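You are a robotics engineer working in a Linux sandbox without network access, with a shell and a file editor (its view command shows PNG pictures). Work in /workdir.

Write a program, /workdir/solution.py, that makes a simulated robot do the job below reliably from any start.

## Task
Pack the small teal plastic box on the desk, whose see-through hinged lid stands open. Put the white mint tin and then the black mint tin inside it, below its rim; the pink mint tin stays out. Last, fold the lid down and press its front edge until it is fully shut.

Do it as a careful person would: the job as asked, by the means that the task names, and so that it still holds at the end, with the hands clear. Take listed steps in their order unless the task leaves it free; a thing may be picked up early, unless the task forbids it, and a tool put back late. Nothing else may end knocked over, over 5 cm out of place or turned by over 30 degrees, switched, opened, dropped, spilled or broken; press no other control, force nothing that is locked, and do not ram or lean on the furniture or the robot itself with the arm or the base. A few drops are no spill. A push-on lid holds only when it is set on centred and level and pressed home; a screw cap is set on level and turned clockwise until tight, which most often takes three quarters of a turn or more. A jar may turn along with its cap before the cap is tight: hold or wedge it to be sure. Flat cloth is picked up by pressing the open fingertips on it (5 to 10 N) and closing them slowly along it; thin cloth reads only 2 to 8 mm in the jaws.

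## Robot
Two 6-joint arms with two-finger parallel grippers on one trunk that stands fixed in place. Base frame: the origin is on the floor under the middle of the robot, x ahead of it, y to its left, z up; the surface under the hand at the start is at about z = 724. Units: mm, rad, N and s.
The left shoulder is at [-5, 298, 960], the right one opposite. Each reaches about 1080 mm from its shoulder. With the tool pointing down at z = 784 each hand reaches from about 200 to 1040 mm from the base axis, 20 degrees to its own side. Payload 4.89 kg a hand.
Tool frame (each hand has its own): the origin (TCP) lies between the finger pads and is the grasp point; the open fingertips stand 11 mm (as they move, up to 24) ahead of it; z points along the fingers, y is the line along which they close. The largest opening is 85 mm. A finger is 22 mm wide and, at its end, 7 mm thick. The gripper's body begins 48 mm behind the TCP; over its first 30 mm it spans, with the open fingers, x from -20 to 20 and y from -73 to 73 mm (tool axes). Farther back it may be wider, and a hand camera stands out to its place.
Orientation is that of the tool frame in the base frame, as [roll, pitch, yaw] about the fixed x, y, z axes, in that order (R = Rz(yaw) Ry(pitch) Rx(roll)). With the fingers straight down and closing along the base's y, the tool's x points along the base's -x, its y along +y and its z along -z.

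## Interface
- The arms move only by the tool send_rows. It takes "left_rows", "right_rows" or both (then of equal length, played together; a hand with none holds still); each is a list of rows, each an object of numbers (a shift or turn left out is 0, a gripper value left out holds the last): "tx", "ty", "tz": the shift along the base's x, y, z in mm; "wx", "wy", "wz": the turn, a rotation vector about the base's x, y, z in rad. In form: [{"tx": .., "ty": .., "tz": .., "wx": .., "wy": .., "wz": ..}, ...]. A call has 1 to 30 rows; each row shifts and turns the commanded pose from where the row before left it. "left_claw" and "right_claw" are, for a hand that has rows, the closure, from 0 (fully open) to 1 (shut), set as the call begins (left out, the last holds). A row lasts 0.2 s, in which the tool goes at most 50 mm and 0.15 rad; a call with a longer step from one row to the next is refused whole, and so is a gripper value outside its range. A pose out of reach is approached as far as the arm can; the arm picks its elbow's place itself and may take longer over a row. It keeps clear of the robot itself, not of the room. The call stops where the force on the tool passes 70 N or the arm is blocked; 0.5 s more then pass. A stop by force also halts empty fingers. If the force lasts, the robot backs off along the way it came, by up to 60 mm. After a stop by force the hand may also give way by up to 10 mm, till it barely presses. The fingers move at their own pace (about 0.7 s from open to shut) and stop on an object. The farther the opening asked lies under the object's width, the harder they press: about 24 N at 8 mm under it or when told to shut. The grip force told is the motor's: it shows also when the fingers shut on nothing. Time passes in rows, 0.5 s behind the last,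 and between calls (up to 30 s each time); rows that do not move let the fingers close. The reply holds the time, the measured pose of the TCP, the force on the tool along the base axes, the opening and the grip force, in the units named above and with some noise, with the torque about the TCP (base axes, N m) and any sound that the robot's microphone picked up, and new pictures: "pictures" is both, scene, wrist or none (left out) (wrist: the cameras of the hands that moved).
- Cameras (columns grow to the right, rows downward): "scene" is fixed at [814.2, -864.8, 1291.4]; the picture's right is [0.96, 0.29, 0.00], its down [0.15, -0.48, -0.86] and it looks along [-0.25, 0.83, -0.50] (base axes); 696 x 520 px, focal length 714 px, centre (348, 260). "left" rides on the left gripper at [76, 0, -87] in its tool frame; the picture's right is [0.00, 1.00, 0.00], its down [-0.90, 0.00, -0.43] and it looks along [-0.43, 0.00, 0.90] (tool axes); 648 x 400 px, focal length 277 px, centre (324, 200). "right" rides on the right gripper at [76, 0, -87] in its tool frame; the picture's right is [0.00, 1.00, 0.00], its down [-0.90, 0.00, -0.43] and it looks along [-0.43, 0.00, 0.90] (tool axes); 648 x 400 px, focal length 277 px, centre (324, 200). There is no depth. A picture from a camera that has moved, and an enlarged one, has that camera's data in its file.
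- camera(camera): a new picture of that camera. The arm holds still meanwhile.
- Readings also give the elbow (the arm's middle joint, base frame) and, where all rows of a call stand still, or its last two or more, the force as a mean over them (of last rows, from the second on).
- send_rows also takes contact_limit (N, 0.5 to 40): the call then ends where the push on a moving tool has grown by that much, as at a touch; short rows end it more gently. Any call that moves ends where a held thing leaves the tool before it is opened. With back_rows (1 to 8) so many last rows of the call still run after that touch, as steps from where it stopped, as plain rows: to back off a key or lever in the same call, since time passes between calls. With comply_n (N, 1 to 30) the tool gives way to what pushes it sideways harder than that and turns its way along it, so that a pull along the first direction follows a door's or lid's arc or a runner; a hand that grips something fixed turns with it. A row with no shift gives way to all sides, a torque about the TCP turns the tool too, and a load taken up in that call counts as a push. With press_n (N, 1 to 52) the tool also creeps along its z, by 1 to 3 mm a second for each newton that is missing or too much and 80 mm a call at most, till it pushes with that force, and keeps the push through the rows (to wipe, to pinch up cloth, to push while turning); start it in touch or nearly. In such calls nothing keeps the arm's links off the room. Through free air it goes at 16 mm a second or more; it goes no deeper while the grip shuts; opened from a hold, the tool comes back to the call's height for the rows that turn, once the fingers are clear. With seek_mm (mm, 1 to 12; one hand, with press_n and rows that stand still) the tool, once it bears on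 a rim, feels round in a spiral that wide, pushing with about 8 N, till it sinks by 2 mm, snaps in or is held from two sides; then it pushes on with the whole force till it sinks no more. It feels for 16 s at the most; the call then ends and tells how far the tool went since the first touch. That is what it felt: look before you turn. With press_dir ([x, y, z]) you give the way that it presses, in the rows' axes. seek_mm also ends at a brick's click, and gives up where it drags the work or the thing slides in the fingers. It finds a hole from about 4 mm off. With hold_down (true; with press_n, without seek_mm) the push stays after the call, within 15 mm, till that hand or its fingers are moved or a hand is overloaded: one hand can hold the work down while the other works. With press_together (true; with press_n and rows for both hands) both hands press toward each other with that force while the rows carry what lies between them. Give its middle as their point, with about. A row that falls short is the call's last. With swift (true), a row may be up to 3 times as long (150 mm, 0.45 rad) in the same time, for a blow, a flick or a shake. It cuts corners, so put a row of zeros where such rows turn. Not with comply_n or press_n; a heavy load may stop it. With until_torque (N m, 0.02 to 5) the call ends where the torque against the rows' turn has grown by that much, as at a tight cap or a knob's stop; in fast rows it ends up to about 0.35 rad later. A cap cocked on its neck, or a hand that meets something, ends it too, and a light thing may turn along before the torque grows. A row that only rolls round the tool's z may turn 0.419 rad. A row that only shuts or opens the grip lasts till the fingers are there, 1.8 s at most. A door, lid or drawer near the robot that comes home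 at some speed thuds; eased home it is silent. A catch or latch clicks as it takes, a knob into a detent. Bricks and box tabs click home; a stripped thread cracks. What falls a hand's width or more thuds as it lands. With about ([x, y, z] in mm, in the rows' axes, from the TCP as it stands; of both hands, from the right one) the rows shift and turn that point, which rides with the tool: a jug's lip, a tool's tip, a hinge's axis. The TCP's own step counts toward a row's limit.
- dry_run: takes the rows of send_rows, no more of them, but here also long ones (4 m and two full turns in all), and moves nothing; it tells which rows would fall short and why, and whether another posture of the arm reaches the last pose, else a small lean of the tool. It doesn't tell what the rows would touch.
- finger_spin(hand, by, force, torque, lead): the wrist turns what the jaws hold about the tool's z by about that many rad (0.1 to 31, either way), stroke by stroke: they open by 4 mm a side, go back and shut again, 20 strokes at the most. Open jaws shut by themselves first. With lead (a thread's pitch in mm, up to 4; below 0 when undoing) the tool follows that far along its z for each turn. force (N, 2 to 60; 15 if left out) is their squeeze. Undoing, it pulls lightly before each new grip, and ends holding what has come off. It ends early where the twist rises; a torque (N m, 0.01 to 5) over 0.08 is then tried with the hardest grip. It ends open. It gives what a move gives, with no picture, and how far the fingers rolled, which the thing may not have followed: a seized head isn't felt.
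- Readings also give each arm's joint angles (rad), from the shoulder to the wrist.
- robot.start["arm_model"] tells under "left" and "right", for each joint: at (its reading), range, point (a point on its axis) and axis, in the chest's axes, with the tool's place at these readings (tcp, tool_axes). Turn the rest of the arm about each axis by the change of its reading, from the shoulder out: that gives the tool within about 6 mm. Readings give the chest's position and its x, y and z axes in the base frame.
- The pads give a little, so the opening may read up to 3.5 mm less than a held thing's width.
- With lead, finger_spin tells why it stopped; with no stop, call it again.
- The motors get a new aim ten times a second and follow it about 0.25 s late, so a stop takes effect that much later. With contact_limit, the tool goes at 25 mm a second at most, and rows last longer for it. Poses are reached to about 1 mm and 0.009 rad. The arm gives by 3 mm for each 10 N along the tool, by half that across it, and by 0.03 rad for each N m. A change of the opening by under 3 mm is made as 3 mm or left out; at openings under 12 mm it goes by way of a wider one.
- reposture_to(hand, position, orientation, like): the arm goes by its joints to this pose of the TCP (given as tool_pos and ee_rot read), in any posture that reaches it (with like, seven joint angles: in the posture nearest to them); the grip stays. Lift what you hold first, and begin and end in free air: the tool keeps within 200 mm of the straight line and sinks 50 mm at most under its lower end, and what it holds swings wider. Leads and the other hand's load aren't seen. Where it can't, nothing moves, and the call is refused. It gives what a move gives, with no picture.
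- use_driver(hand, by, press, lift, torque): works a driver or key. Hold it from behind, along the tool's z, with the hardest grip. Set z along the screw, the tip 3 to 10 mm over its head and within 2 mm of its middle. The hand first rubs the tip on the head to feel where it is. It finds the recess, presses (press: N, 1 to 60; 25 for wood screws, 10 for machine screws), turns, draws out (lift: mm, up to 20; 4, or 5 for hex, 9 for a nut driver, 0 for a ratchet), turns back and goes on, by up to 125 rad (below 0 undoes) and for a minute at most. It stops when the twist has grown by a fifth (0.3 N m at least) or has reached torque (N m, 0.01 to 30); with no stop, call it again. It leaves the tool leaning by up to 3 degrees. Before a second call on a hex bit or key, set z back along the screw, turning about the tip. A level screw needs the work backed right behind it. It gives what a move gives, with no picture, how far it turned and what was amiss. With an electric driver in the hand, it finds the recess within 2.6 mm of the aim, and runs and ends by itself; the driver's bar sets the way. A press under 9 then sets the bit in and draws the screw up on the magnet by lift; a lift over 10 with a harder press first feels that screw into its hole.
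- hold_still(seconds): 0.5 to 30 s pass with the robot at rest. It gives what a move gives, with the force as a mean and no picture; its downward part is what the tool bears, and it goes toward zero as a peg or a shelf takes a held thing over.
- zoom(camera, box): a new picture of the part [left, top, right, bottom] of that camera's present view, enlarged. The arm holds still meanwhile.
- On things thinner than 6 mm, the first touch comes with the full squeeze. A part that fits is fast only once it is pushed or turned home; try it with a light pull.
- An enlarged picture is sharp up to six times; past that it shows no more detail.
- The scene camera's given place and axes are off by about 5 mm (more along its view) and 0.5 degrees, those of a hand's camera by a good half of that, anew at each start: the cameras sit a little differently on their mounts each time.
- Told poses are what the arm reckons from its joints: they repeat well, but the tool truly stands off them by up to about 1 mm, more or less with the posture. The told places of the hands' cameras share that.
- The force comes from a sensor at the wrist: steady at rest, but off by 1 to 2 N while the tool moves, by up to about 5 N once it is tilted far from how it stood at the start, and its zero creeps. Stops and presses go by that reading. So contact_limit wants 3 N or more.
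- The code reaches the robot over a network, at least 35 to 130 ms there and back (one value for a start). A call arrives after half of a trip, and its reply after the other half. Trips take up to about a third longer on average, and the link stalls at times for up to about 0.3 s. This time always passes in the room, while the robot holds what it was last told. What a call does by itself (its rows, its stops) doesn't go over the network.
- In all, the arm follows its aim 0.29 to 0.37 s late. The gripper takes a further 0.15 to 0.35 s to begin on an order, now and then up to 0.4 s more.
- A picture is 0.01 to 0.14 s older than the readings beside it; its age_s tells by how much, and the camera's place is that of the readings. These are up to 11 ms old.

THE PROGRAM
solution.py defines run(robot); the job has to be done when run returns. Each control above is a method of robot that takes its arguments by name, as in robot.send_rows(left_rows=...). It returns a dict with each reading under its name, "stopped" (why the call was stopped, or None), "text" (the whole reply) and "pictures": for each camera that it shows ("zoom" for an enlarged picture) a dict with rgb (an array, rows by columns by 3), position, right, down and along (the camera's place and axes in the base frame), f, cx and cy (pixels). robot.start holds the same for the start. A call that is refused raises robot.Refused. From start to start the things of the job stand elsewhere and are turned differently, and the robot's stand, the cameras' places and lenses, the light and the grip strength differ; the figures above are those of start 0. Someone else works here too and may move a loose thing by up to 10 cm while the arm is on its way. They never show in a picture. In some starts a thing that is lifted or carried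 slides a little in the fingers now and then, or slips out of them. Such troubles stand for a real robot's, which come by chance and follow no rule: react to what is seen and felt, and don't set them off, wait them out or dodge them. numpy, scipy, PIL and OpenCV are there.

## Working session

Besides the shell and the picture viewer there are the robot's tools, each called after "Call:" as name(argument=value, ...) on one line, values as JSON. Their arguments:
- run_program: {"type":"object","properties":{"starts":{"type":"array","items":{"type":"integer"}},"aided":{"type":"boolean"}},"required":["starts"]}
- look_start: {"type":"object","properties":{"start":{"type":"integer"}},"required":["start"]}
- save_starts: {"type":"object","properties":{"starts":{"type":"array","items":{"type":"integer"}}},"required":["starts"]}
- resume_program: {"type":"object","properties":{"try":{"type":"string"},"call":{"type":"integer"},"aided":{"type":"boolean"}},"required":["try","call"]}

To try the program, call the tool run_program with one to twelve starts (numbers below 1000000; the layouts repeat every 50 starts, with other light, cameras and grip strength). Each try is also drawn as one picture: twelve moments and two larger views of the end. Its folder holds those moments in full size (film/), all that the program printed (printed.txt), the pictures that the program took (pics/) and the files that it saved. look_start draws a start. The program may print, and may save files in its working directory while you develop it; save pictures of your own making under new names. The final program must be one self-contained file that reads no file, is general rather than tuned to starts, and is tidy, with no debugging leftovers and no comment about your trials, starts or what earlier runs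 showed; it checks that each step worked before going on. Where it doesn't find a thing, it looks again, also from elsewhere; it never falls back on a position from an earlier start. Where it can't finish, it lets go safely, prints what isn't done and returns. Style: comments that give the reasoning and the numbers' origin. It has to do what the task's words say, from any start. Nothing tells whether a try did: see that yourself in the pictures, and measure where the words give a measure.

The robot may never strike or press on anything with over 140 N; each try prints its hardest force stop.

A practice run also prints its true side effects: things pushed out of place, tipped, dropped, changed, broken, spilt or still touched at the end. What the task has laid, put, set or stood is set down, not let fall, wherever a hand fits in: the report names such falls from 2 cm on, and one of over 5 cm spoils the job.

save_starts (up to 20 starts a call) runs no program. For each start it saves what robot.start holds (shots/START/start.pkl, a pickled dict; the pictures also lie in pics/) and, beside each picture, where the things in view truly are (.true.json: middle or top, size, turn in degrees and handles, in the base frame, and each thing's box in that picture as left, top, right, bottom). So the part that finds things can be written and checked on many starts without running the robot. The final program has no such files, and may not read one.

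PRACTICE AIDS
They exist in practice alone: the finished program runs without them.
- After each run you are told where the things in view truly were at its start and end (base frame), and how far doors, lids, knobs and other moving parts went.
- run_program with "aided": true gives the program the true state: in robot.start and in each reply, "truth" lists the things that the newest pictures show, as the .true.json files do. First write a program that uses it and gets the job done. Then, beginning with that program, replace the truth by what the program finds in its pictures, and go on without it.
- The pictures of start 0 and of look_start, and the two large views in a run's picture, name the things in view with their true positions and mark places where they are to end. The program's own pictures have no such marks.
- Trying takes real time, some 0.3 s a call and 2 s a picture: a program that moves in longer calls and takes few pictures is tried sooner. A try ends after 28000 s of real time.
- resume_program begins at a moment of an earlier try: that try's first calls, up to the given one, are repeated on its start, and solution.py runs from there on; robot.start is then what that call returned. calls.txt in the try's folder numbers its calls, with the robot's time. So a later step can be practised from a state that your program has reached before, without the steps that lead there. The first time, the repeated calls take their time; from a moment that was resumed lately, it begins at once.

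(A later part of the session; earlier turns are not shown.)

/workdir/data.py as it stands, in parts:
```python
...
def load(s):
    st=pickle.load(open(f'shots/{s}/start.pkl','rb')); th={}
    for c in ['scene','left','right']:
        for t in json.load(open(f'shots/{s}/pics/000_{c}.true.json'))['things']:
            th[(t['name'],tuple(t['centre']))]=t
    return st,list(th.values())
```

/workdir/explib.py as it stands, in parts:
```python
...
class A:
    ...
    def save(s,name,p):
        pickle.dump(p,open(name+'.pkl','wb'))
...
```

Call:
run_program(starts=[40,41,42,43,44,45,46,47,48,49])

```text
start 40: the program ran to its end; ended at 146 s after 76 calls; force stops 0; side effects: none; picture: runs/017_start40/film.png
truly, at the start (base frame, mm): mint tin middle [702.0, -23.0, 732.0], turned -135.0 degrees; buttons box middle [768.0, -261.0, 745.0], turned -17.0 degrees; mint tin middle [823.0, -114.0, 732.0], turned 30.0 degrees; buttons box lid middle [781.0, -218.0, 808.0], turned to 100.0 degrees (shut 0.0, open 110.0); bottle cap middle [810.0, -400.0, 876.0], turned 180.0 degrees; cup lid middle [710.0, 320.0, 894.0], turned 180.0 degrees; drinking bottle middle [810.0, -400.0, 806.0], turned 180.0 degrees; takeaway cup middle [710.0, 320.0, 805.0], turned 180.0 degrees; hair clip jaw middle [800.0, -580.0, 732.0], turned to -0.0 degrees (shut 0.0, open 30.0); hair clip middle [800.0, -580.0, 728.0], turned 180.0 degrees; portable speaker volume dial middle [940.0, -469.0, 796.0], turned to 0.0 degrees (shut 0.0, open 180.0); mint tin middle [870.0, 100.0, 732.0], turned -160.0 degrees; portable speaker middle [980.0, -465.0, 754.0], turned -175.0 degrees
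truly, at the end (base frame, mm): mint tin middle [767.0, -264.0, 736.0], turned -108.0 degrees; buttons box middle [768.0, -261.0, 745.0], turned -17.0 degrees; mint tin middle [767.0, -265.0, 750.0], turned 73.0 degrees; buttons box lid middle [767.0, -265.0, 767.0], turned to -0.0 degrees (shut 0.0, open 110.0); bottle cap middle [810.0, -400.0, 876.0], turned 180.0 degrees; drinking bottle middle [810.0, -400.0, 806.0], turned 180.0 degrees; portable speaker volume dial middle [940.0, -469.0, 796.0], turned to 0.0 degrees (shut 0.0, open 180.0); computer mouse middle [980.0, -200.0, 746.0], turned -160.0 degrees; mouse mat middle [990.0, -230.0, 726.0], turned -176.0 degrees; portable speaker middle [980.0, -465.0, 754.0], turned -175.0 degrees; cup lid middle [710.0, 320.0, 894.0], turned 180.0 degrees; hair clip jaw middle [800.0, -580.0, 732.0], turned to -0.0 degrees (shut 0.0, open 30.0); hair clip middle [800.0, -580.0, 728.0], turned 180.0 degrees; takeaway cup middle [710.0, 320.0, 805.0], turned 180.0 degrees; lens rinse bottle middle [1140.0, -380.0, 807.0], turned -100.0 degrees; laptop lid middle [1036.0, 60.0, 859.0], turned to -0.0 degrees (shut 0.0, open 115.0)
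truly, parts that move: buttons box lid turns from 0 (shut) to 110 (open) degrees: 100 at the start, -0 to 100 on the way, -0 at the end; hair clip jaw turns from 0 (shut) to 30 (open) degrees: -0 at the start, -0 to -0 on the way, -0 at the end; portable speaker volume dial turns from 0 (shut) to 180 (open) degrees: 0 at the start, 0 to 0 on the way, 0 at the end; portable speaker power button slides from 0 (shut) to 2 (open) mm: -0 at the start, -0 to -0 on the way, -0 at the end; laptop lid turns from 0 (shut) to 115 (open) degrees: -0 at the start, -0 to -0 on the way, -0 at the end; desk lamp power button slides from 0 (shut) to 2 (open) mm: -0 at the start, -0 to -0 on the way, -0 at the end
Done: both tins are in the box and its lid is shut.

start 41: the program ran to its end; ended at 166 s after 92 calls; force stops 0; side effects: none; picture: runs/017_start41/film.png
truly, at the start (base frame, mm): mint tin middle [810.0, 8.0, 732.0], turned 94.0 degrees; buttons box middle [729.0, -209.0, 745.0], turned 171.0 degrees; mint tin middle [827.0, -92.0, 732.0], turned 53.0 degrees; buttons box lid middle [722.0, -253.0, 808.0], turned to 100.0 degrees (shut 0.0, open 110.0); bottle cap middle [810.0, -400.0, 876.0], turned 180.0 degrees; cup lid middle [710.0, 320.0, 894.0], turned 180.0 degrees; drinking bottle middle [810.0, -400.0, 806.0], turned 180.0 degrees; takeaway cup middle [710.0, 320.0, 805.0], turned 180.0 degrees
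truly, at the end (base frame, mm): mint tin middle [729.0, -207.0, 736.0], turned -99.0 degrees; buttons box middle [729.0, -209.0, 745.0], turned 171.0 degrees; mint tin middle [729.0, -207.0, 750.0], turned -99.0 degrees; buttons box lid middle [729.0, -205.0, 767.0], turned to -0.0 degrees (shut 0.0, open 110.0); bottle cap middle [810.0, -400.0, 876.0], turned 180.0 degrees; drinking bottle middle [810.0, -400.0, 806.0], turned 180.0 degrees; computer mouse middle [980.0, -200.0, 746.0], turned -160.0 degrees; mouse mat middle [990.0, -230.0, 726.0], turned -176.0 degrees; cup lid middle [710.0, 320.0, 894.0], turned 180.0 degrees; portable speaker volume dial middle [940.0, -468.0, 796.0], turned to 0.0 degrees (shut 0.0, open 180.0); mint tin middle [870.0, 100.0, 732.0], turned -160.0 degrees; takeaway cup middle [710.0, 320.0, 805.0], turned 180.0 degrees; laptop lid middle [1036.0, 60.0, 859.0], turned to -0.0 degrees (shut 0.0, open 115.0); laptop middle [1037.0, 60.0, 848.0], turned -90.0 degrees; laptop stand middle [1029.0, 60.0, 789.0], turned -90.0 degrees; portable speaker middle [980.0, -465.0, 754.0], turned -175.0 degrees
truly, parts that move: buttons box lid turns from 0 (shut) to 110 (open) degrees: 100 at the start, -0 to 100 on the way, -0 at the end; portable speaker volume dial turns from 0 (shut) to 180 (open) degrees: 0 at the start, 0 to 0 on the way, 0 at the end; portable speaker power button slides from 0 (shut) to 2 (open) mm: -0 at the start, -0 to -0 on the way, -0 at the end; hair clip jaw turns from 0 (shut) to 30 (open) degrees: -0 at the start, -0 to -0 on the way, -0 at the end; laptop lid turns from 0 (shut) to 115 (open) degrees: -0 at the start, -0 to -0 on the way, -0 at the end; desk lamp power button slides from 0 (shut) to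 2 (open) mm: -0 at the start, -0 to -0 on the way, -0 at the end
Trying again: the white tin lies elsewhere than thought
Done: both tins are in the box and its lid is shut.

start 42: the program ran to its end; ended at 213 s after 111 calls; force stops 0; side effects: none; picture: runs/017_start42/film.png
truly, at the start (base frame, mm): mint tin middle [694.0, 74.0, 732.0], turned -70.0 degrees; buttons box middle [763.0, -314.0, 745.0], turned -160.0 degrees; mint tin middle [676.0, -114.0, 732.0], turned 169.0 degrees; buttons box lid middle [779.0, -356.0, 808.0], turned to 100.0 degrees (shut 0.0, open 110.0); cup lid middle [660.0, 220.0, 894.0], turned 180.0 degrees; takeaway cup middle [660.0, 220.0, 805.0], turned 180.0 degrees; bottle cap middle [760.0, -500.0, 876.0], turned 180.0 degrees; small card box middle [770.0, 250.0, 767.0], turned -150.0 degrees; drinking bottle middle [760.0, -500.0, 806.0], turned 180.0 degrees; mint tin middle [820.0, 0.0, 732.0], turned -160.0 degrees; portable speaker volume dial middle [890.0, -568.0, 796.0], turned to 0.0 degrees (shut 0.0, open 180.0); hair clip jaw middle [751.0, -680.0, 732.0], turned to -0.0 degrees (shut 0.0, open 30.0); desk lamp power button middle [935.0, 235.0, 746.0], slid to -0.0 (shut 0.0, open 2.0)
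truly, at the end (base frame, mm): mint tin middle [762.0, -311.0, 736.0], turned -69.0 degrees; buttons box middle [763.0, -314.0, 745.0], turned -160.0 degrees; mint tin middle [763.0, -311.0, 750.0], turned 111.0 degrees; buttons box lid middle [762.0, -310.0, 767.0], turned to -0.0 degrees (shut 0.0, open 110.0); bottle cap middle [760.0, -500.0, 876.0], turned 180.0 degrees; drinking bottle middle [760.0, -500.0, 806.0], turned 180.0 degrees; computer mouse middle [930.0, -300.0, 746.0], turned -160.0 degrees; mouse mat middle [940.0, -330.0, 726.0], turned -176.0 degrees; portable speaker volume dial middle [890.0, -568.0, 796.0], turned to 0.0 degrees (shut 0.0, open 180.0); laptop lid middle [986.0, -40.0, 859.0], turned to -0.0 degrees (shut 0.0, open 115.0); laptop middle [987.0, -40.0, 848.0], turned -90.0 degrees; laptop stand middle [979.0, -40.0, 789.0], turned -90.0 degrees; cup lid middle [660.0, 220.0, 894.0], turned 180.0 degrees; mint tin middle [820.0, 0.0, 732.0], turned -160.0 degrees; portable speaker middle [930.0, -565.0, 754.0], turned -175.0 degrees; portable speaker power button middle [990.0, -560.0, 786.0], slid to -0.0 (shut 0.0, open 2.0)
truly, parts that move: buttons box lid turns from 0 (shut) to 110 (open) degrees: 100 at the start, -0 to 100 on the way, -0 at the end; portable speaker volume dial turns from 0 (shut) to 180 (open) degrees: 0 at the start, 0 to 0 on the way, 0 at the end; hair clip jaw turns from 0 (shut) to 30 (open) degrees: -0 at the start, -0 to -0 on the way, -0 at the end; desk lamp power button slides from 0 (shut) to 2 (open) mm: -0 at the start, -0 to -0 on the way, -0 at the end; portable speaker power button slides from 0 (shut) to 2 (open) mm: -0 at the start, -0 to -0 on the way, -0 at the end; laptop lid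 turns from 0 (shut) to 115 (open) degrees: -0 at the start, -0 to -0 on the way, -0 at the end
Trying again: the white tin lies elsewhere than thought
Done: both tins are in the box and its lid is shut.

start 43: the program ran to its end; ended at 182 s after 95 calls; force stops 0; side effects: none; picture: runs/017_start43/film.png
truly, at the start (base frame, mm): mint tin middle [682.0, -87.0, 732.0], turned -6.0 degrees; buttons box middle [697.0, -222.0, 745.0], turned -163.0 degrees; mint tin middle [818.0, -269.0, 732.0], turned 70.0 degrees; buttons box lid middle [710.0, -265.0, 808.0], turned to 100.0 degrees (shut 0.0, open 110.0); cup lid middle [710.0, 220.0, 894.0], turned 180.0 degrees; takeaway cup middle [710.0, 220.0, 805.0], turned 180.0 degrees; bottle cap middle [810.0, -500.0, 876.0], turned 180.0 degrees; drinking bottle middle [810.0, -500.0, 806.0], turned 180.0 degrees; small card box middle [820.0, 250.0, 767.0], turned -150.0 degrees; hair clip jaw middle [800.0, -680.0, 732.0], turned to -0.0 degrees (shut 0.0, open 30.0); mint tin middle [870.0, 0.0, 732.0], turned -160.0 degrees; desk lamp head middle [1000.0, 235.0, 1045.0], turned to 48.0 degrees (shut 0.0, open 60.0); portable speaker volume dial middle [940.0, -569.0, 796.0], turned to 0.0 degrees (shut 0.0, open 180.0)
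truly, at the end (base frame, mm): mint tin middle [696.0, -220.0, 736.0], turned -73.0 degrees; buttons box middle [697.0, -222.0, 745.0], turned -163.0 degrees; mint tin middle [696.0, -220.0, 750.0], turned -73.0 degrees; buttons box lid middle [696.0, -218.0, 767.0], turned to -0.0 degrees (shut 0.0, open 110.0); bottle cap middle [810.0, -500.0, 876.0], turned 180.0 degrees; mint tin middle [870.0, 0.0, 732.0], turned -160.0 degrees; drinking bottle middle [810.0, -500.0, 806.0], turned 180.0 degrees; computer mouse middle [980.0, -300.0, 746.0], turned -160.0 degrees; laptop lid middle [1035.0, -40.0, 859.0], turned to -0.0 degrees (shut 0.0, open 115.0); laptop middle [1037.0, -40.0, 848.0], turned -90.0 degrees; mouse mat middle [990.0, -330.0, 726.0], turned -176.0 degrees; laptop stand middle [1029.0, -40.0, 789.0], turned -90.0 degrees; cup lid middle [710.0, 220.0, 894.0], turned 180.0 degrees; takeaway cup middle [710.0, 220.0, 805.0], turned 180.0 degrees
truly, parts that move: buttons box lid turns from 0 (shut) to 110 (open) degrees: 100 at the start, -0 to 100 on the way, -0 at the end; hair clip jaw turns from 0 (shut) to 30 (open) degrees: -0 at the start, -0 to -0 on the way, -0 at the end; desk lamp head turns from 0 (shut) to 60 (open) degrees: 48 at the start, 48 to 48 on the way, 48 at the end; portable speaker volume dial turns from 0 (shut) to 180 (open) degrees: 0 at the start, 0 to 0 on the way, 0 at the end; portable speaker power button slides from 0 (shut) to 2 (open) mm: -0 at the start, -0 to -0 on the way, -0 at the end; laptop lid turns from 0 (shut) to 115 (open) degrees: -0 at the start, -0 to -0 on the way, -0 at the end; desk lamp power button slides from 0 (shut) to 2 (open) mm: -0 at the start, -0 to -0 on the way, -0 at the end
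Done: both tins are in the box and its lid is shut.

start 44: the program ran to its end; ended at 190 s after 97 calls; force stops 0; side effects: none; picture: runs/017_start44/film.png
truly, at the start (base frame, mm): mint tin middle [653.0, 4.0, 732.0], turned 113.0 degrees; buttons box middle [662.0, -286.0, 745.0], turned -11.0 degrees; mint tin middle [798.0, -199.0, 732.0], turned 17.0 degrees; buttons box lid middle [670.0, -242.0, 808.0], turned to 100.0 degrees (shut 0.0, open 110.0); cup lid middle [660.0, 270.0, 894.0], turned 180.0 degrees; takeaway cup middle [660.0, 270.0, 805.0], turned 180.0 degrees; mint tin middle [820.0, 50.0, 732.0], turned -160.0 degrees; bottle cap middle [760.0, -450.0, 876.0], turned 180.0 degrees; small card box middle [770.0, 300.0, 767.0], turned -150.0 degrees; laptop lid middle [986.0, 10.0, 859.0], turned to -0.0 degrees (shut 0.0, open 115.0); laptop middle [987.0, 10.0, 848.0], turned -90.0 degrees; laptop stand middle [979.0, 10.0, 789.0], turned -90.0 degrees; drinking bottle middle [760.0, -450.0, 806.0], turned 180.0 degrees; hair clip jaw middle [751.0, -630.0, 732.0], turned to -0.0 degrees (shut 0.0, open 30.0)
truly, at the end (base frame, mm): mint tin middle [661.0, -289.0, 736.0], turned 79.0 degrees; buttons box middle [662.0, -286.0, 745.0], turned -11.0 degrees; mint tin middle [661.0, -290.0, 750.0], turned 79.0 degrees; buttons box lid middle [661.0, -290.0, 767.0], turned to -0.0 degrees (shut 0.0, open 110.0); bottle cap middle [760.0, -450.0, 876.0], turned 180.0 degrees; drinking bottle middle [760.0, -450.0, 806.0], turned 180.0 degrees; cup lid middle [660.0, 270.0, 894.0], turned 180.0 degrees; computer mouse middle [930.0, -250.0, 746.0], turned -160.0 degrees; mouse mat middle [940.0, -280.0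, 726.0], turned -176.0 degrees; takeaway cup middle [660.0, 270.0, 805.0], turned 180.0 degrees; portable speaker middle [930.0, -515.0, 754.0], turned -175.0 degrees; mint tin middle [820.0, 50.0, 732.0], turned -160.0 degrees
truly, parts that move: buttons box lid turns from 0 (shut) to 110 (open) degrees: 100 at the start, -0 to 100 on the way, -0 at the end; laptop lid turns from 0 (shut) to 115 (open) degrees: -0 at the start, -0 to -0 on the way, -0 at the end; hair clip jaw turns from 0 (shut) to 30 (open) degrees: -0 at the start, -0 to -0 on the way, -0 at the end; portable speaker volume dial turns from 0 (shut) to 180 (open) degrees: 0 at the start, 0 to 0 on the way, 0 at the end; portable speaker power button slides from 0 (shut) to 2 (open) mm: -0 at the start, -0 to -0 on the way, -0 at the end
Done: both tins are in the box and its lid is shut.

start 45: the program ran to its end; ended at 176 s after 92 calls; force stops 0; side effects: none; picture: runs/017_start45/film.png
truly, at the start (base frame, mm): mint tin middle [703.0, -57.0, 732.0], turned 15.0 degrees; buttons box middle [770.0, -251.0, 745.0], turned -53.0 degrees; mint tin middle [803.0, 87.0, 732.0], turned 99.0 degrees; buttons box lid middle [806.0, -224.0, 808.0], turned to 100.0 degrees (shut 0.0, open 110.0); cup lid middle [710.0, 220.0, 894.0], turned 180.0 degrees; takeaway cup middle [710.0, 220.0, 805.0], turned 180.0 degrees; bottle cap middle [810.0, -500.0, 876.0], turned 180.0 degrees; drinking bottle middle [810.0, -500.0, 806.0], turned 180.0 degrees; small card box middle [820.0, 250.0, 767.0], turned -150.0 degrees; mint tin middle [870.0, 0.0, 732.0], turned -160.0 degrees
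truly, at the end (base frame, mm): mint tin middle [768.0, -254.0, 736.0], turned 37.0 degrees; buttons box middle [770.0, -251.0, 745.0], turned -53.0 degrees; mint tin middle [768.0, -254.0, 750.0], turned 37.0 degrees; buttons box lid middle [767.0, -254.0, 767.0], turned to -0.0 degrees (shut 0.0, open 110.0); drinking bottle middle [810.0, -500.0, 806.0], turned 180.0 degrees; computer mouse middle [980.0, -300.0, 746.0], turned -160.0 degrees; mouse mat middle [990.0, -330.0, 726.0], turned -176.0 degrees; mint tin middle [870.0, 0.0, 732.0], turned -160.0 degrees; laptop lid middle [1036.0, -40.0, 859.0], turned to -0.0 degrees (shut 0.0, open 115.0); laptop middle [1037.0, -40.0, 848.0], turned -90.0 degrees; laptop stand middle [1029.0, -40.0, 789.0], turned -90.0 degrees; portable speaker middle [980.0, -565.0, 754.0], turned -175.0 degrees; takeaway cup middle [710.0, 220.0, 805.0], turned 180.0 degrees
truly, parts that move: buttons box lid turns from 0 (shut) to 110 (open) degrees: 100 at the start, -0 to 100 on the way, -0 at the end; hair clip jaw turns from 0 (shut) to 30 (open) degrees: -0 at the start, -0 to -0 on the way, -0 at the end; portable speaker power button slides from 0 (shut) to 2 (open) mm: -0 at the start, -0 to -0 on the way, -0 at the end; laptop lid turns from 0 (shut) to 115 (open) degrees: -0 at the start, -0 to -0 on the way, -0 at the end; desk lamp head turns from 0 (shut) to 60 (open) degrees: 48 at the start, 48 to 48 on the way, 48 at the end; desk lamp power button slides from 0 (shut) to 2 (open) mm: -0 at the start, -0 to -0 on the way, -0 at the end; portable speaker volume dial turns from 0 (shut) to 180 (open) degrees: 0 at the start, 0 to 0 on the way, 0 at the end; kettle switch turns from 0 (shut) to 14 (open) degrees: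 0 at the start, 0 to 0 on the way, 0 at the end
Trying again: the black tin lies elsewhere than thought
Done: both tins are in the box and its lid is shut.

start 46: the program ran to its end; ended at 187 s after 94 calls; force stops 0; side effects: none; picture: runs/017_start46/film.png
truly, at the start (base frame, mm): mint tin middle [732.0, 84.0, 732.0], turned -75.0 degrees; buttons box middle [755.0, -258.0, 745.0], turned 146.0 degrees; mint tin middle [658.0, -83.0, 732.0], turned 42.0 degrees; buttons box lid middle [730.0, -295.0, 808.0], turned to 100.0 degrees (shut 0.0, open 110.0); cup lid middle [660.0, 270.0, 894.0], turned 180.0 degrees; bottle cap middle [760.0, -450.0, 876.0], turned 180.0 degrees; takeaway cup middle [660.0, 270.0, 805.0], turned 180.0 degrees; drinking bottle middle [760.0, -450.0, 806.0], turned 180.0 degrees; mint tin middle [820.0, 50.0, 732.0], turned -160.0 degrees; small card box middle [770.0, 300.0, 767.0], turned -150.0 degrees; portable speaker volume dial middle [890.0, -518.0, 796.0], turned to 0.0 degrees (shut 0.0, open 180.0); hair clip jaw middle [751.0, -630.0, 732.0], turned to -0.0 degrees (shut 0.0, open 30.0)
truly, at the end (base frame, mm): mint tin middle [756.0, -256.0, 736.0], turned -123.0 degrees; buttons box middle [755.0, -258.0, 745.0], turned 146.0 degrees; mint tin middle [757.0, -255.0, 750.0], turned 57.0 degrees; buttons box lid middle [758.0, -255.0, 767.0], turned to -0.0 degrees (shut 0.0, open 110.0); drinking bottle middle [760.0, -450.0, 806.0], turned 180.0 degrees; computer mouse middle [930.0, -250.0, 746.0], turned -160.0 degrees; mouse mat middle [940.0, -280.0, 726.0], turned -176.0 degrees; cup lid middle [660.0, 270.0, 894.0], turned 180.0 degrees; portable speaker volume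 dial middle [890.0, -518.0, 796.0], turned to 0.0 degrees (shut 0.0, open 180.0); laptop lid middle [986.0, 10.0, 859.0], turned to -0.0 degrees (shut 0.0, open 115.0); laptop middle [987.0, 10.0, 848.0], turned -90.0 degrees; laptop stand middle [979.0, 10.0, 789.0], turned -90.0 degrees; mint tin middle [820.0, 50.0, 732.0], turned -160.0 degrees; portable speaker middle [930.0, -515.0, 754.0], turned -175.0 degrees; portable speaker power button middle [990.0, -510.0, 786.0], slid to -0.0 (shut 0.0, open 2.0); takeaway cup middle [660.0, 270.0, 805.0], turned 180.0 degrees
truly, parts that move: buttons box lid turns from 0 (shut) to 110 (open) degrees: 100 at the start, -0 to 100 on the way, -0 at the end; portable speaker volume dial turns from 0 (shut) to 180 (open) degrees: 0 at the start, 0 to 0 on the way, 0 at the end; hair clip jaw turns from 0 (shut) to 30 (open) degrees: -0 at the start, -0 to -0 on the way, -0 at the end; portable speaker power button slides from 0 (shut) to 2 (open) mm: -0 at the start, -0 to -0 on the way, -0 at the end; laptop lid turns from 0 (shut) to 115 (open) degrees: -0 at the start, -0 to -0 on the way, -0 at the end; desk lamp power button slides from 0 (shut) to 2 (open) mm: -0 at the start, -0 to -0 on the way, -0 at the end
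Trying again: stopped in row 7 (right hand): the held thing left the tool; the commanded pose is now the measured one
Done: both tins are in the box and its lid is shut.

start 47: the program ran to its end; ended at 150 s after 77 calls; force stops 0; side effects: none; picture: runs/017_start47/film.png
truly, at the start (base frame, mm): mint tin middle [618.0, 105.0, 732.0], turned 168.0 degrees; buttons box middle [710.0, -177.0, 745.0], turned 85.0 degrees; mint tin middle [810.0, -103.0, 732.0], turned -166.0 degrees; buttons box lid middle [665.0, -174.0, 808.0], turned to 100.0 degrees (shut 0.0, open 110.0); cup lid middle [660.0, 270.0, 894.0], turned 180.0 degrees; bottle cap middle [760.0, -450.0, 876.0], turned 180.0 degrees; takeaway cup middle [660.0, 270.0, 805.0], turned 180.0 degrees; drinking bottle middle [760.0, -450.0, 806.0], turned 180.0 degrees; small card box middle [770.0, 300.0, 767.0], turned -150.0 degrees; desk lamp head middle [950.0, 285.0, 1045.0], turned to 48.0 degrees (shut 0.0, open 60.0); mint tin middle [820.0, 50.0, 732.0], turned -160.0 degrees; desk lamp power button middle [935.0, 285.0, 746.0], slid to -0.0 (shut 0.0, open 2.0); hair clip jaw middle [750.0, -630.0, 732.0], turned to -0.0 degrees (shut 0.0, open 30.0); computer mouse middle [930.0, -250.0, 746.0], turned -160.0 degrees; hair clip middle [750.0, -630.0, 728.0], turned 180.0 degrees; laptop lid middle [986.0, 10.0, 859.0], turned to -0.0 degrees (shut 0.0, open 115.0)
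truly, at the end (base frame, mm): mint tin middle [714.0, -177.0, 736.0], turned 176.0 degrees; buttons box middle [710.0, -177.0, 745.0], turned 85.0 degrees; mint tin middle [715.0, -177.0, 750.0], turned -5.0 degrees; buttons box lid middle [714.0, -177.0, 767.0], turned to -0.0 degrees (shut 0.0, open 110.0); computer mouse middle [930.0, -250.0, 746.0], turned -160.0 degrees; drinking bottle middle [760.0, -450.0, 806.0], turned 180.0 degrees; mouse mat middle [940.0, -280.0, 726.0], turned -176.0 degrees; mint tin middle [820.0, 50.0, 732.0], turned -160.0 degrees; laptop lid middle [986.0, 10.0, 859.0], turned to -0.0 degrees (shut 0.0, open 115.0); laptop middle [987.0, 10.0, 848.0], turned -90.0 degrees; laptop stand middle [979.0, 10.0, 789.0], turned -90.0 degrees; cup lid middle [660.0, 270.0, 894.0], turned 180.0 degrees; takeaway cup middle [660.0, 270.0, 805.0], turned 180.0 degrees
truly, parts that move: buttons box lid turns from 0 (shut) to 110 (open) degrees: 100 at the start, -0 to 100 on the way, -0 at the end; desk lamp head turns from 0 (shut) to 60 (open) degrees: 48 at the start, 48 to 48 on the way, 48 at the end; desk lamp power button slides from 0 (shut) to 2 (open) mm: -0 at the start, -0 to -0 on the way, -0 at the end; hair clip jaw turns from 0 (shut) to 30 (open) degrees: -0 at the start, -0 to -0 on the way, -0 at the end; laptop lid turns from 0 (shut) to 115 (open) degrees: -0 at the start, -0 to -0 on the way, -0 at the end; portable speaker power button slides from 0 (shut) to 2 (open) mm: -0 at the start, -0 to -0 on the way, -0 at the end; portable speaker volume dial turns from 0 (shut) to 180 (open) degrees: 0 at the start, 0 to 0 on the way, 0 at the end
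Done: both tins are in the box and its lid is shut.

start 48: the program ran to its end; ended at 221 s after 115 calls; force stops 0; side effects: none; picture: runs/017_start48/film.png
truly, at the start (base frame, mm): mint tin middle [746.0, 111.0, 732.0], turned -169.0 degrees; buttons box middle [713.0, -300.0, 745.0], turned 33.0 degrees; mint tin middle [861.0, -98.0, 732.0], turned 80.0 degrees; buttons box lid middle [689.0, -262.0, 808.0], turned to 100.0 degrees (shut 0.0, open 110.0); cup lid middle [710.0, 270.0, 894.0], turned 180.0 degrees; takeaway cup middle [710.0, 270.0, 805.0], turned 180.0 degrees; bottle cap middle [810.0, -450.0, 876.0], turned 180.0 degrees; small card box middle [820.0, 300.0, 767.0], turned -150.0 degrees; mint tin middle [870.0, 50.0, 732.0], turned -160.0 degrees
truly, at the end (base frame, mm): mint tin middle [714.0, -304.0, 736.0], turned -57.0 degrees; buttons box middle [712.0, -301.0, 745.0], turned 33.0 degrees; mint tin middle [713.0, -304.0, 750.0], turned 123.0 degrees; buttons box lid middle [714.0, -304.0, 767.0], turned to -0.0 degrees (shut 0.0, open 110.0); bottle cap middle [810.0, -450.0, 876.0], turned 180.0 degrees; drinking bottle middle [810.0, -450.0, 806.0], turned 180.0 degrees; portable speaker volume dial middle [940.0, -518.0, 796.0], turned to 0.0 degrees (shut 0.0, open 180.0); computer mouse middle [980.0, -250.0, 746.0], turned -160.0 degrees; mouse mat middle [990.0, -280.0, 726.0], turned -176.0 degrees; cup lid middle [710.0, 270.0, 894.0], turned 180.0 degrees; portable speaker middle [980.0, -515.0, 754.0], turned -175.0 degrees; portable speaker power button middle [1040.0, -510.0, 786.0], slid to -0.0 (shut 0.0, open 2.0); takeaway cup middle [710.0, 270.0, 805.0], turned 180.0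 degrees
truly, parts that move: buttons box lid turns from 0 (shut) to 110 (open) degrees: 100 at the start, -0 to 100 on the way, -0 at the end; portable speaker volume dial turns from 0 (shut) to 180 (open) degrees: 0 at the start, 0 to 0 on the way, 0 at the end; portable speaker power button slides from 0 (shut) to 2 (open) mm: -0 at the start, -0 to -0 on the way, -0 at the end; hair clip jaw turns from 0 (shut) to 30 (open) degrees: -0 at the start, -0 to -0 on the way, -0 at the end; laptop lid turns from 0 (shut) to 115 (open) degrees: -0 at the start, -0 to -0 on the way, -0 at the end; desk lamp power button slides from 0 (shut) to 2 (open) mm: -0 at the start, -0 to -0 on the way, -0 at the end
Trying again: stopped in row 23 (right hand): the held thing left the tool; the commanded pose is now the measured one
Done: both tins are in the box and its lid is shut.

start 49: the program ran to its end; ended at 149 s after 75 calls; force stops 0; side effects: none; picture: runs/017_start49/film.png
truly, at the start (base frame, mm): mint tin middle [627.0, 103.0, 732.0], turned 127.0 degrees; buttons box middle [750.0, -327.0, 745.0], turned -67.0 degrees; mint tin middle [631.0, -30.0, 732.0], turned -27.0 degrees; buttons box lid middle [791.0, -310.0, 808.0], turned to 100.0 degrees (shut 0.0, open 110.0); bottle cap middle [760.0, -450.0, 876.0], turned 180.0 degrees; drinking bottle middle [760.0, -450.0, 806.0], turned 180.0 degrees; cup lid middle [660.0, 270.0, 894.0], turned 180.0 degrees; takeaway cup middle [660.0, 270.0, 805.0], turned 180.0 degrees; hair clip jaw middle [751.0, -630.0, 732.0], turned to -0.0 degrees (shut 0.0, open 30.0); hair clip middle [750.0, -630.0, 728.0], turned 180.0 degrees; portable speaker volume dial middle [890.0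, -518.0, 796.0], turned to 0.0 degrees (shut 0.0, open 180.0); mint tin middle [820.0, 50.0, 732.0], turned -160.0 degrees; small card box middle [770.0, 300.0, 767.0], turned -150.0 degrees; portable speaker middle [930.0, -515.0, 754.0], turned -175.0 degrees
truly, at the end (base frame, mm): mint tin middle [747.0, -329.0, 736.0], turned -158.0 degrees; buttons box middle [750.0, -327.0, 745.0], turned -67.0 degrees; mint tin middle [747.0, -329.0, 750.0], turned 23.0 degrees; buttons box lid middle [746.0, -329.0, 767.0], turned to -0.0 degrees (shut 0.0, open 110.0); bottle cap middle [760.0, -450.0, 876.0], turned 180.0 degrees; drinking bottle middle [760.0, -450.0, 806.0], turned 180.0 degrees; portable speaker volume dial middle [890.0, -518.0, 796.0], turned to 0.0 degrees (shut 0.0, open 180.0); computer mouse middle [930.0, -250.0, 746.0], turned -160.0 degrees; mouse mat middle [940.0, -280.0, 726.0], turned -176.0 degrees; portable speaker middle [930.0, -515.0, 754.0], turned -175.0 degrees; cup lid middle [660.0, 270.0, 894.0], turned 180.0 degrees; portable speaker power button middle [990.0, -510.0, 786.0], slid to -0.0 (shut 0.0, open 2.0); takeaway cup middle [660.0, 270.0, 805.0], turned 180.0 degrees; lens rinse bottle middle [1090.0, -430.0, 807.0], turned -100.0 degrees; laptop lid middle [986.0, 10.0, 859.0], turned to -0.0 degrees (shut 0.0, open 115.0); laptop middle [987.0, 10.0, 848.0], turned -90.0 degrees
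truly, parts that move: buttons box lid turns from 0 (shut) to 110 (open) degrees: 100 at the start, 0 to 100 on the way, -0 at the end; hair clip jaw turns from 0 (shut) to 30 (open) degrees: -0 at the start, -0 to -0 on the way, -0 at the end; portable speaker volume dial turns from 0 (shut) to 180 (open) degrees: 0 at the start, 0 to 0 on the way, 0 at the end; portable speaker power button slides from 0 (shut) to 2 (open) mm: -0 at the start, -0 to -0 on the way, -0 at the end; laptop lid turns from 0 (shut) to 115 (open) degrees: -0 at the start, -0 to -0 on the way, -0 at the end
Done: both tins are in the box and its lid is shut.
```

```bash
cd /workdir && ls runs/017_start46/pics | tr '\n' ' ' | cut -c1-600; echo; ls runs/017_start46/film; grep -n "held" runs/017_start4[68]/calls.txt | cut -c1-300; sed -n 28,33p runs/017_start46/calls.txt | cut -c1-200; md5sum solution.py runs/017_start40/solution.py
```

```text
000_left.json 000_left.png 000_right.json 000_right.png 000_scene.json 000_scene.png 004_right.json 004_right.png 006_right.json 006_right.png 009_right.json 009_right.png 011_right.json 011_right.png 014_right.json 014_right.png 016_right.json 016_right.png 019_right.json 019_right.png 022_right.json 022_right.png 025_right.json 025_right.png 026_scene.json 026_scene.png 028_right.json 028_right.png 034_scene.json 034_scene.png 035_right.json 035_right.png 041_right.json 041_right.png 043_right.json 043_right.png 046_right.json 046_right.png 048_right.json 048_right.png 051_right.json 051_rig

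00_0s.png
01_19s.png
02_32s.png
03_44s.png
04_56s.png
05_76s.png
06_93s.png
07_105s.png
08_132s.png
09_149s.png
10_169s.png
11_187s.png
28 52.3 s send_rows
29 54.6 s send_rows
30 56.5 s send_rows
31 58.0 s send_rows
32 58.2 s camera
33 59.8 s send_rows
0289b3b9df45ec141799223f3af01c84  solution.py
0289b3b9df45ec141799223f3af01c84  runs/017_start40/solution.py
```

```bash
cd /workdir && cat > t31.py <<'EOF'
import glob,json,re,numpy as np
from PIL import Image, ImageDraw
box={40:(768,-261),41:(729,-209),42:(763,-314),43:(697,-222),44:(662,-286),45:(770,-251),46:(755,-258),47:(710,-177),48:(712,-301),49:(750,-327)}
W=120; out=Image.new('RGB',(W*10,W*3))
for k,(s,b) in enumerate(box.items()):
    d=f'runs/017_start{s}'; near=[]
    for f in sorted(glob.glob(d+'/pics/*_right.json')):
        j=json.load(open(f)); p=np.array(j['position'])
        if abs(abs(p[0]-b[0])-70)<9 and abs(abs(p[1]-b[1])-50)<9 and p[2]>1000 and int(f.split('/')[-1][:3])>30: near.append((f,j))
    for r,(f,j) in enumerate([near[-5],near[-1]]):
        v=np.array([*b,750])-j['position']; z=v@j['along']; u=j['cx']+j['f']*(v@j['right'])/z; w=j['cy']+j['f']*(v@j['down'])/z
        out.paste(Image.open(f[:-4]+'png').crop((u-65,w-65,u+65,w+65)).resize((W,W)),(k*W,r*W))
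    im=Image.open(d+'/film.png'); out.paste(im.crop((740,600,1140,1000)).resize((W,W)),(k*W,2*W))
    ImageDraw.Draw(out).text((k*W+2,2),str(s),fill='yellow')
out.save('tmp/a.png')
EOF
python3 t31.py
```

```text
(no output)
```

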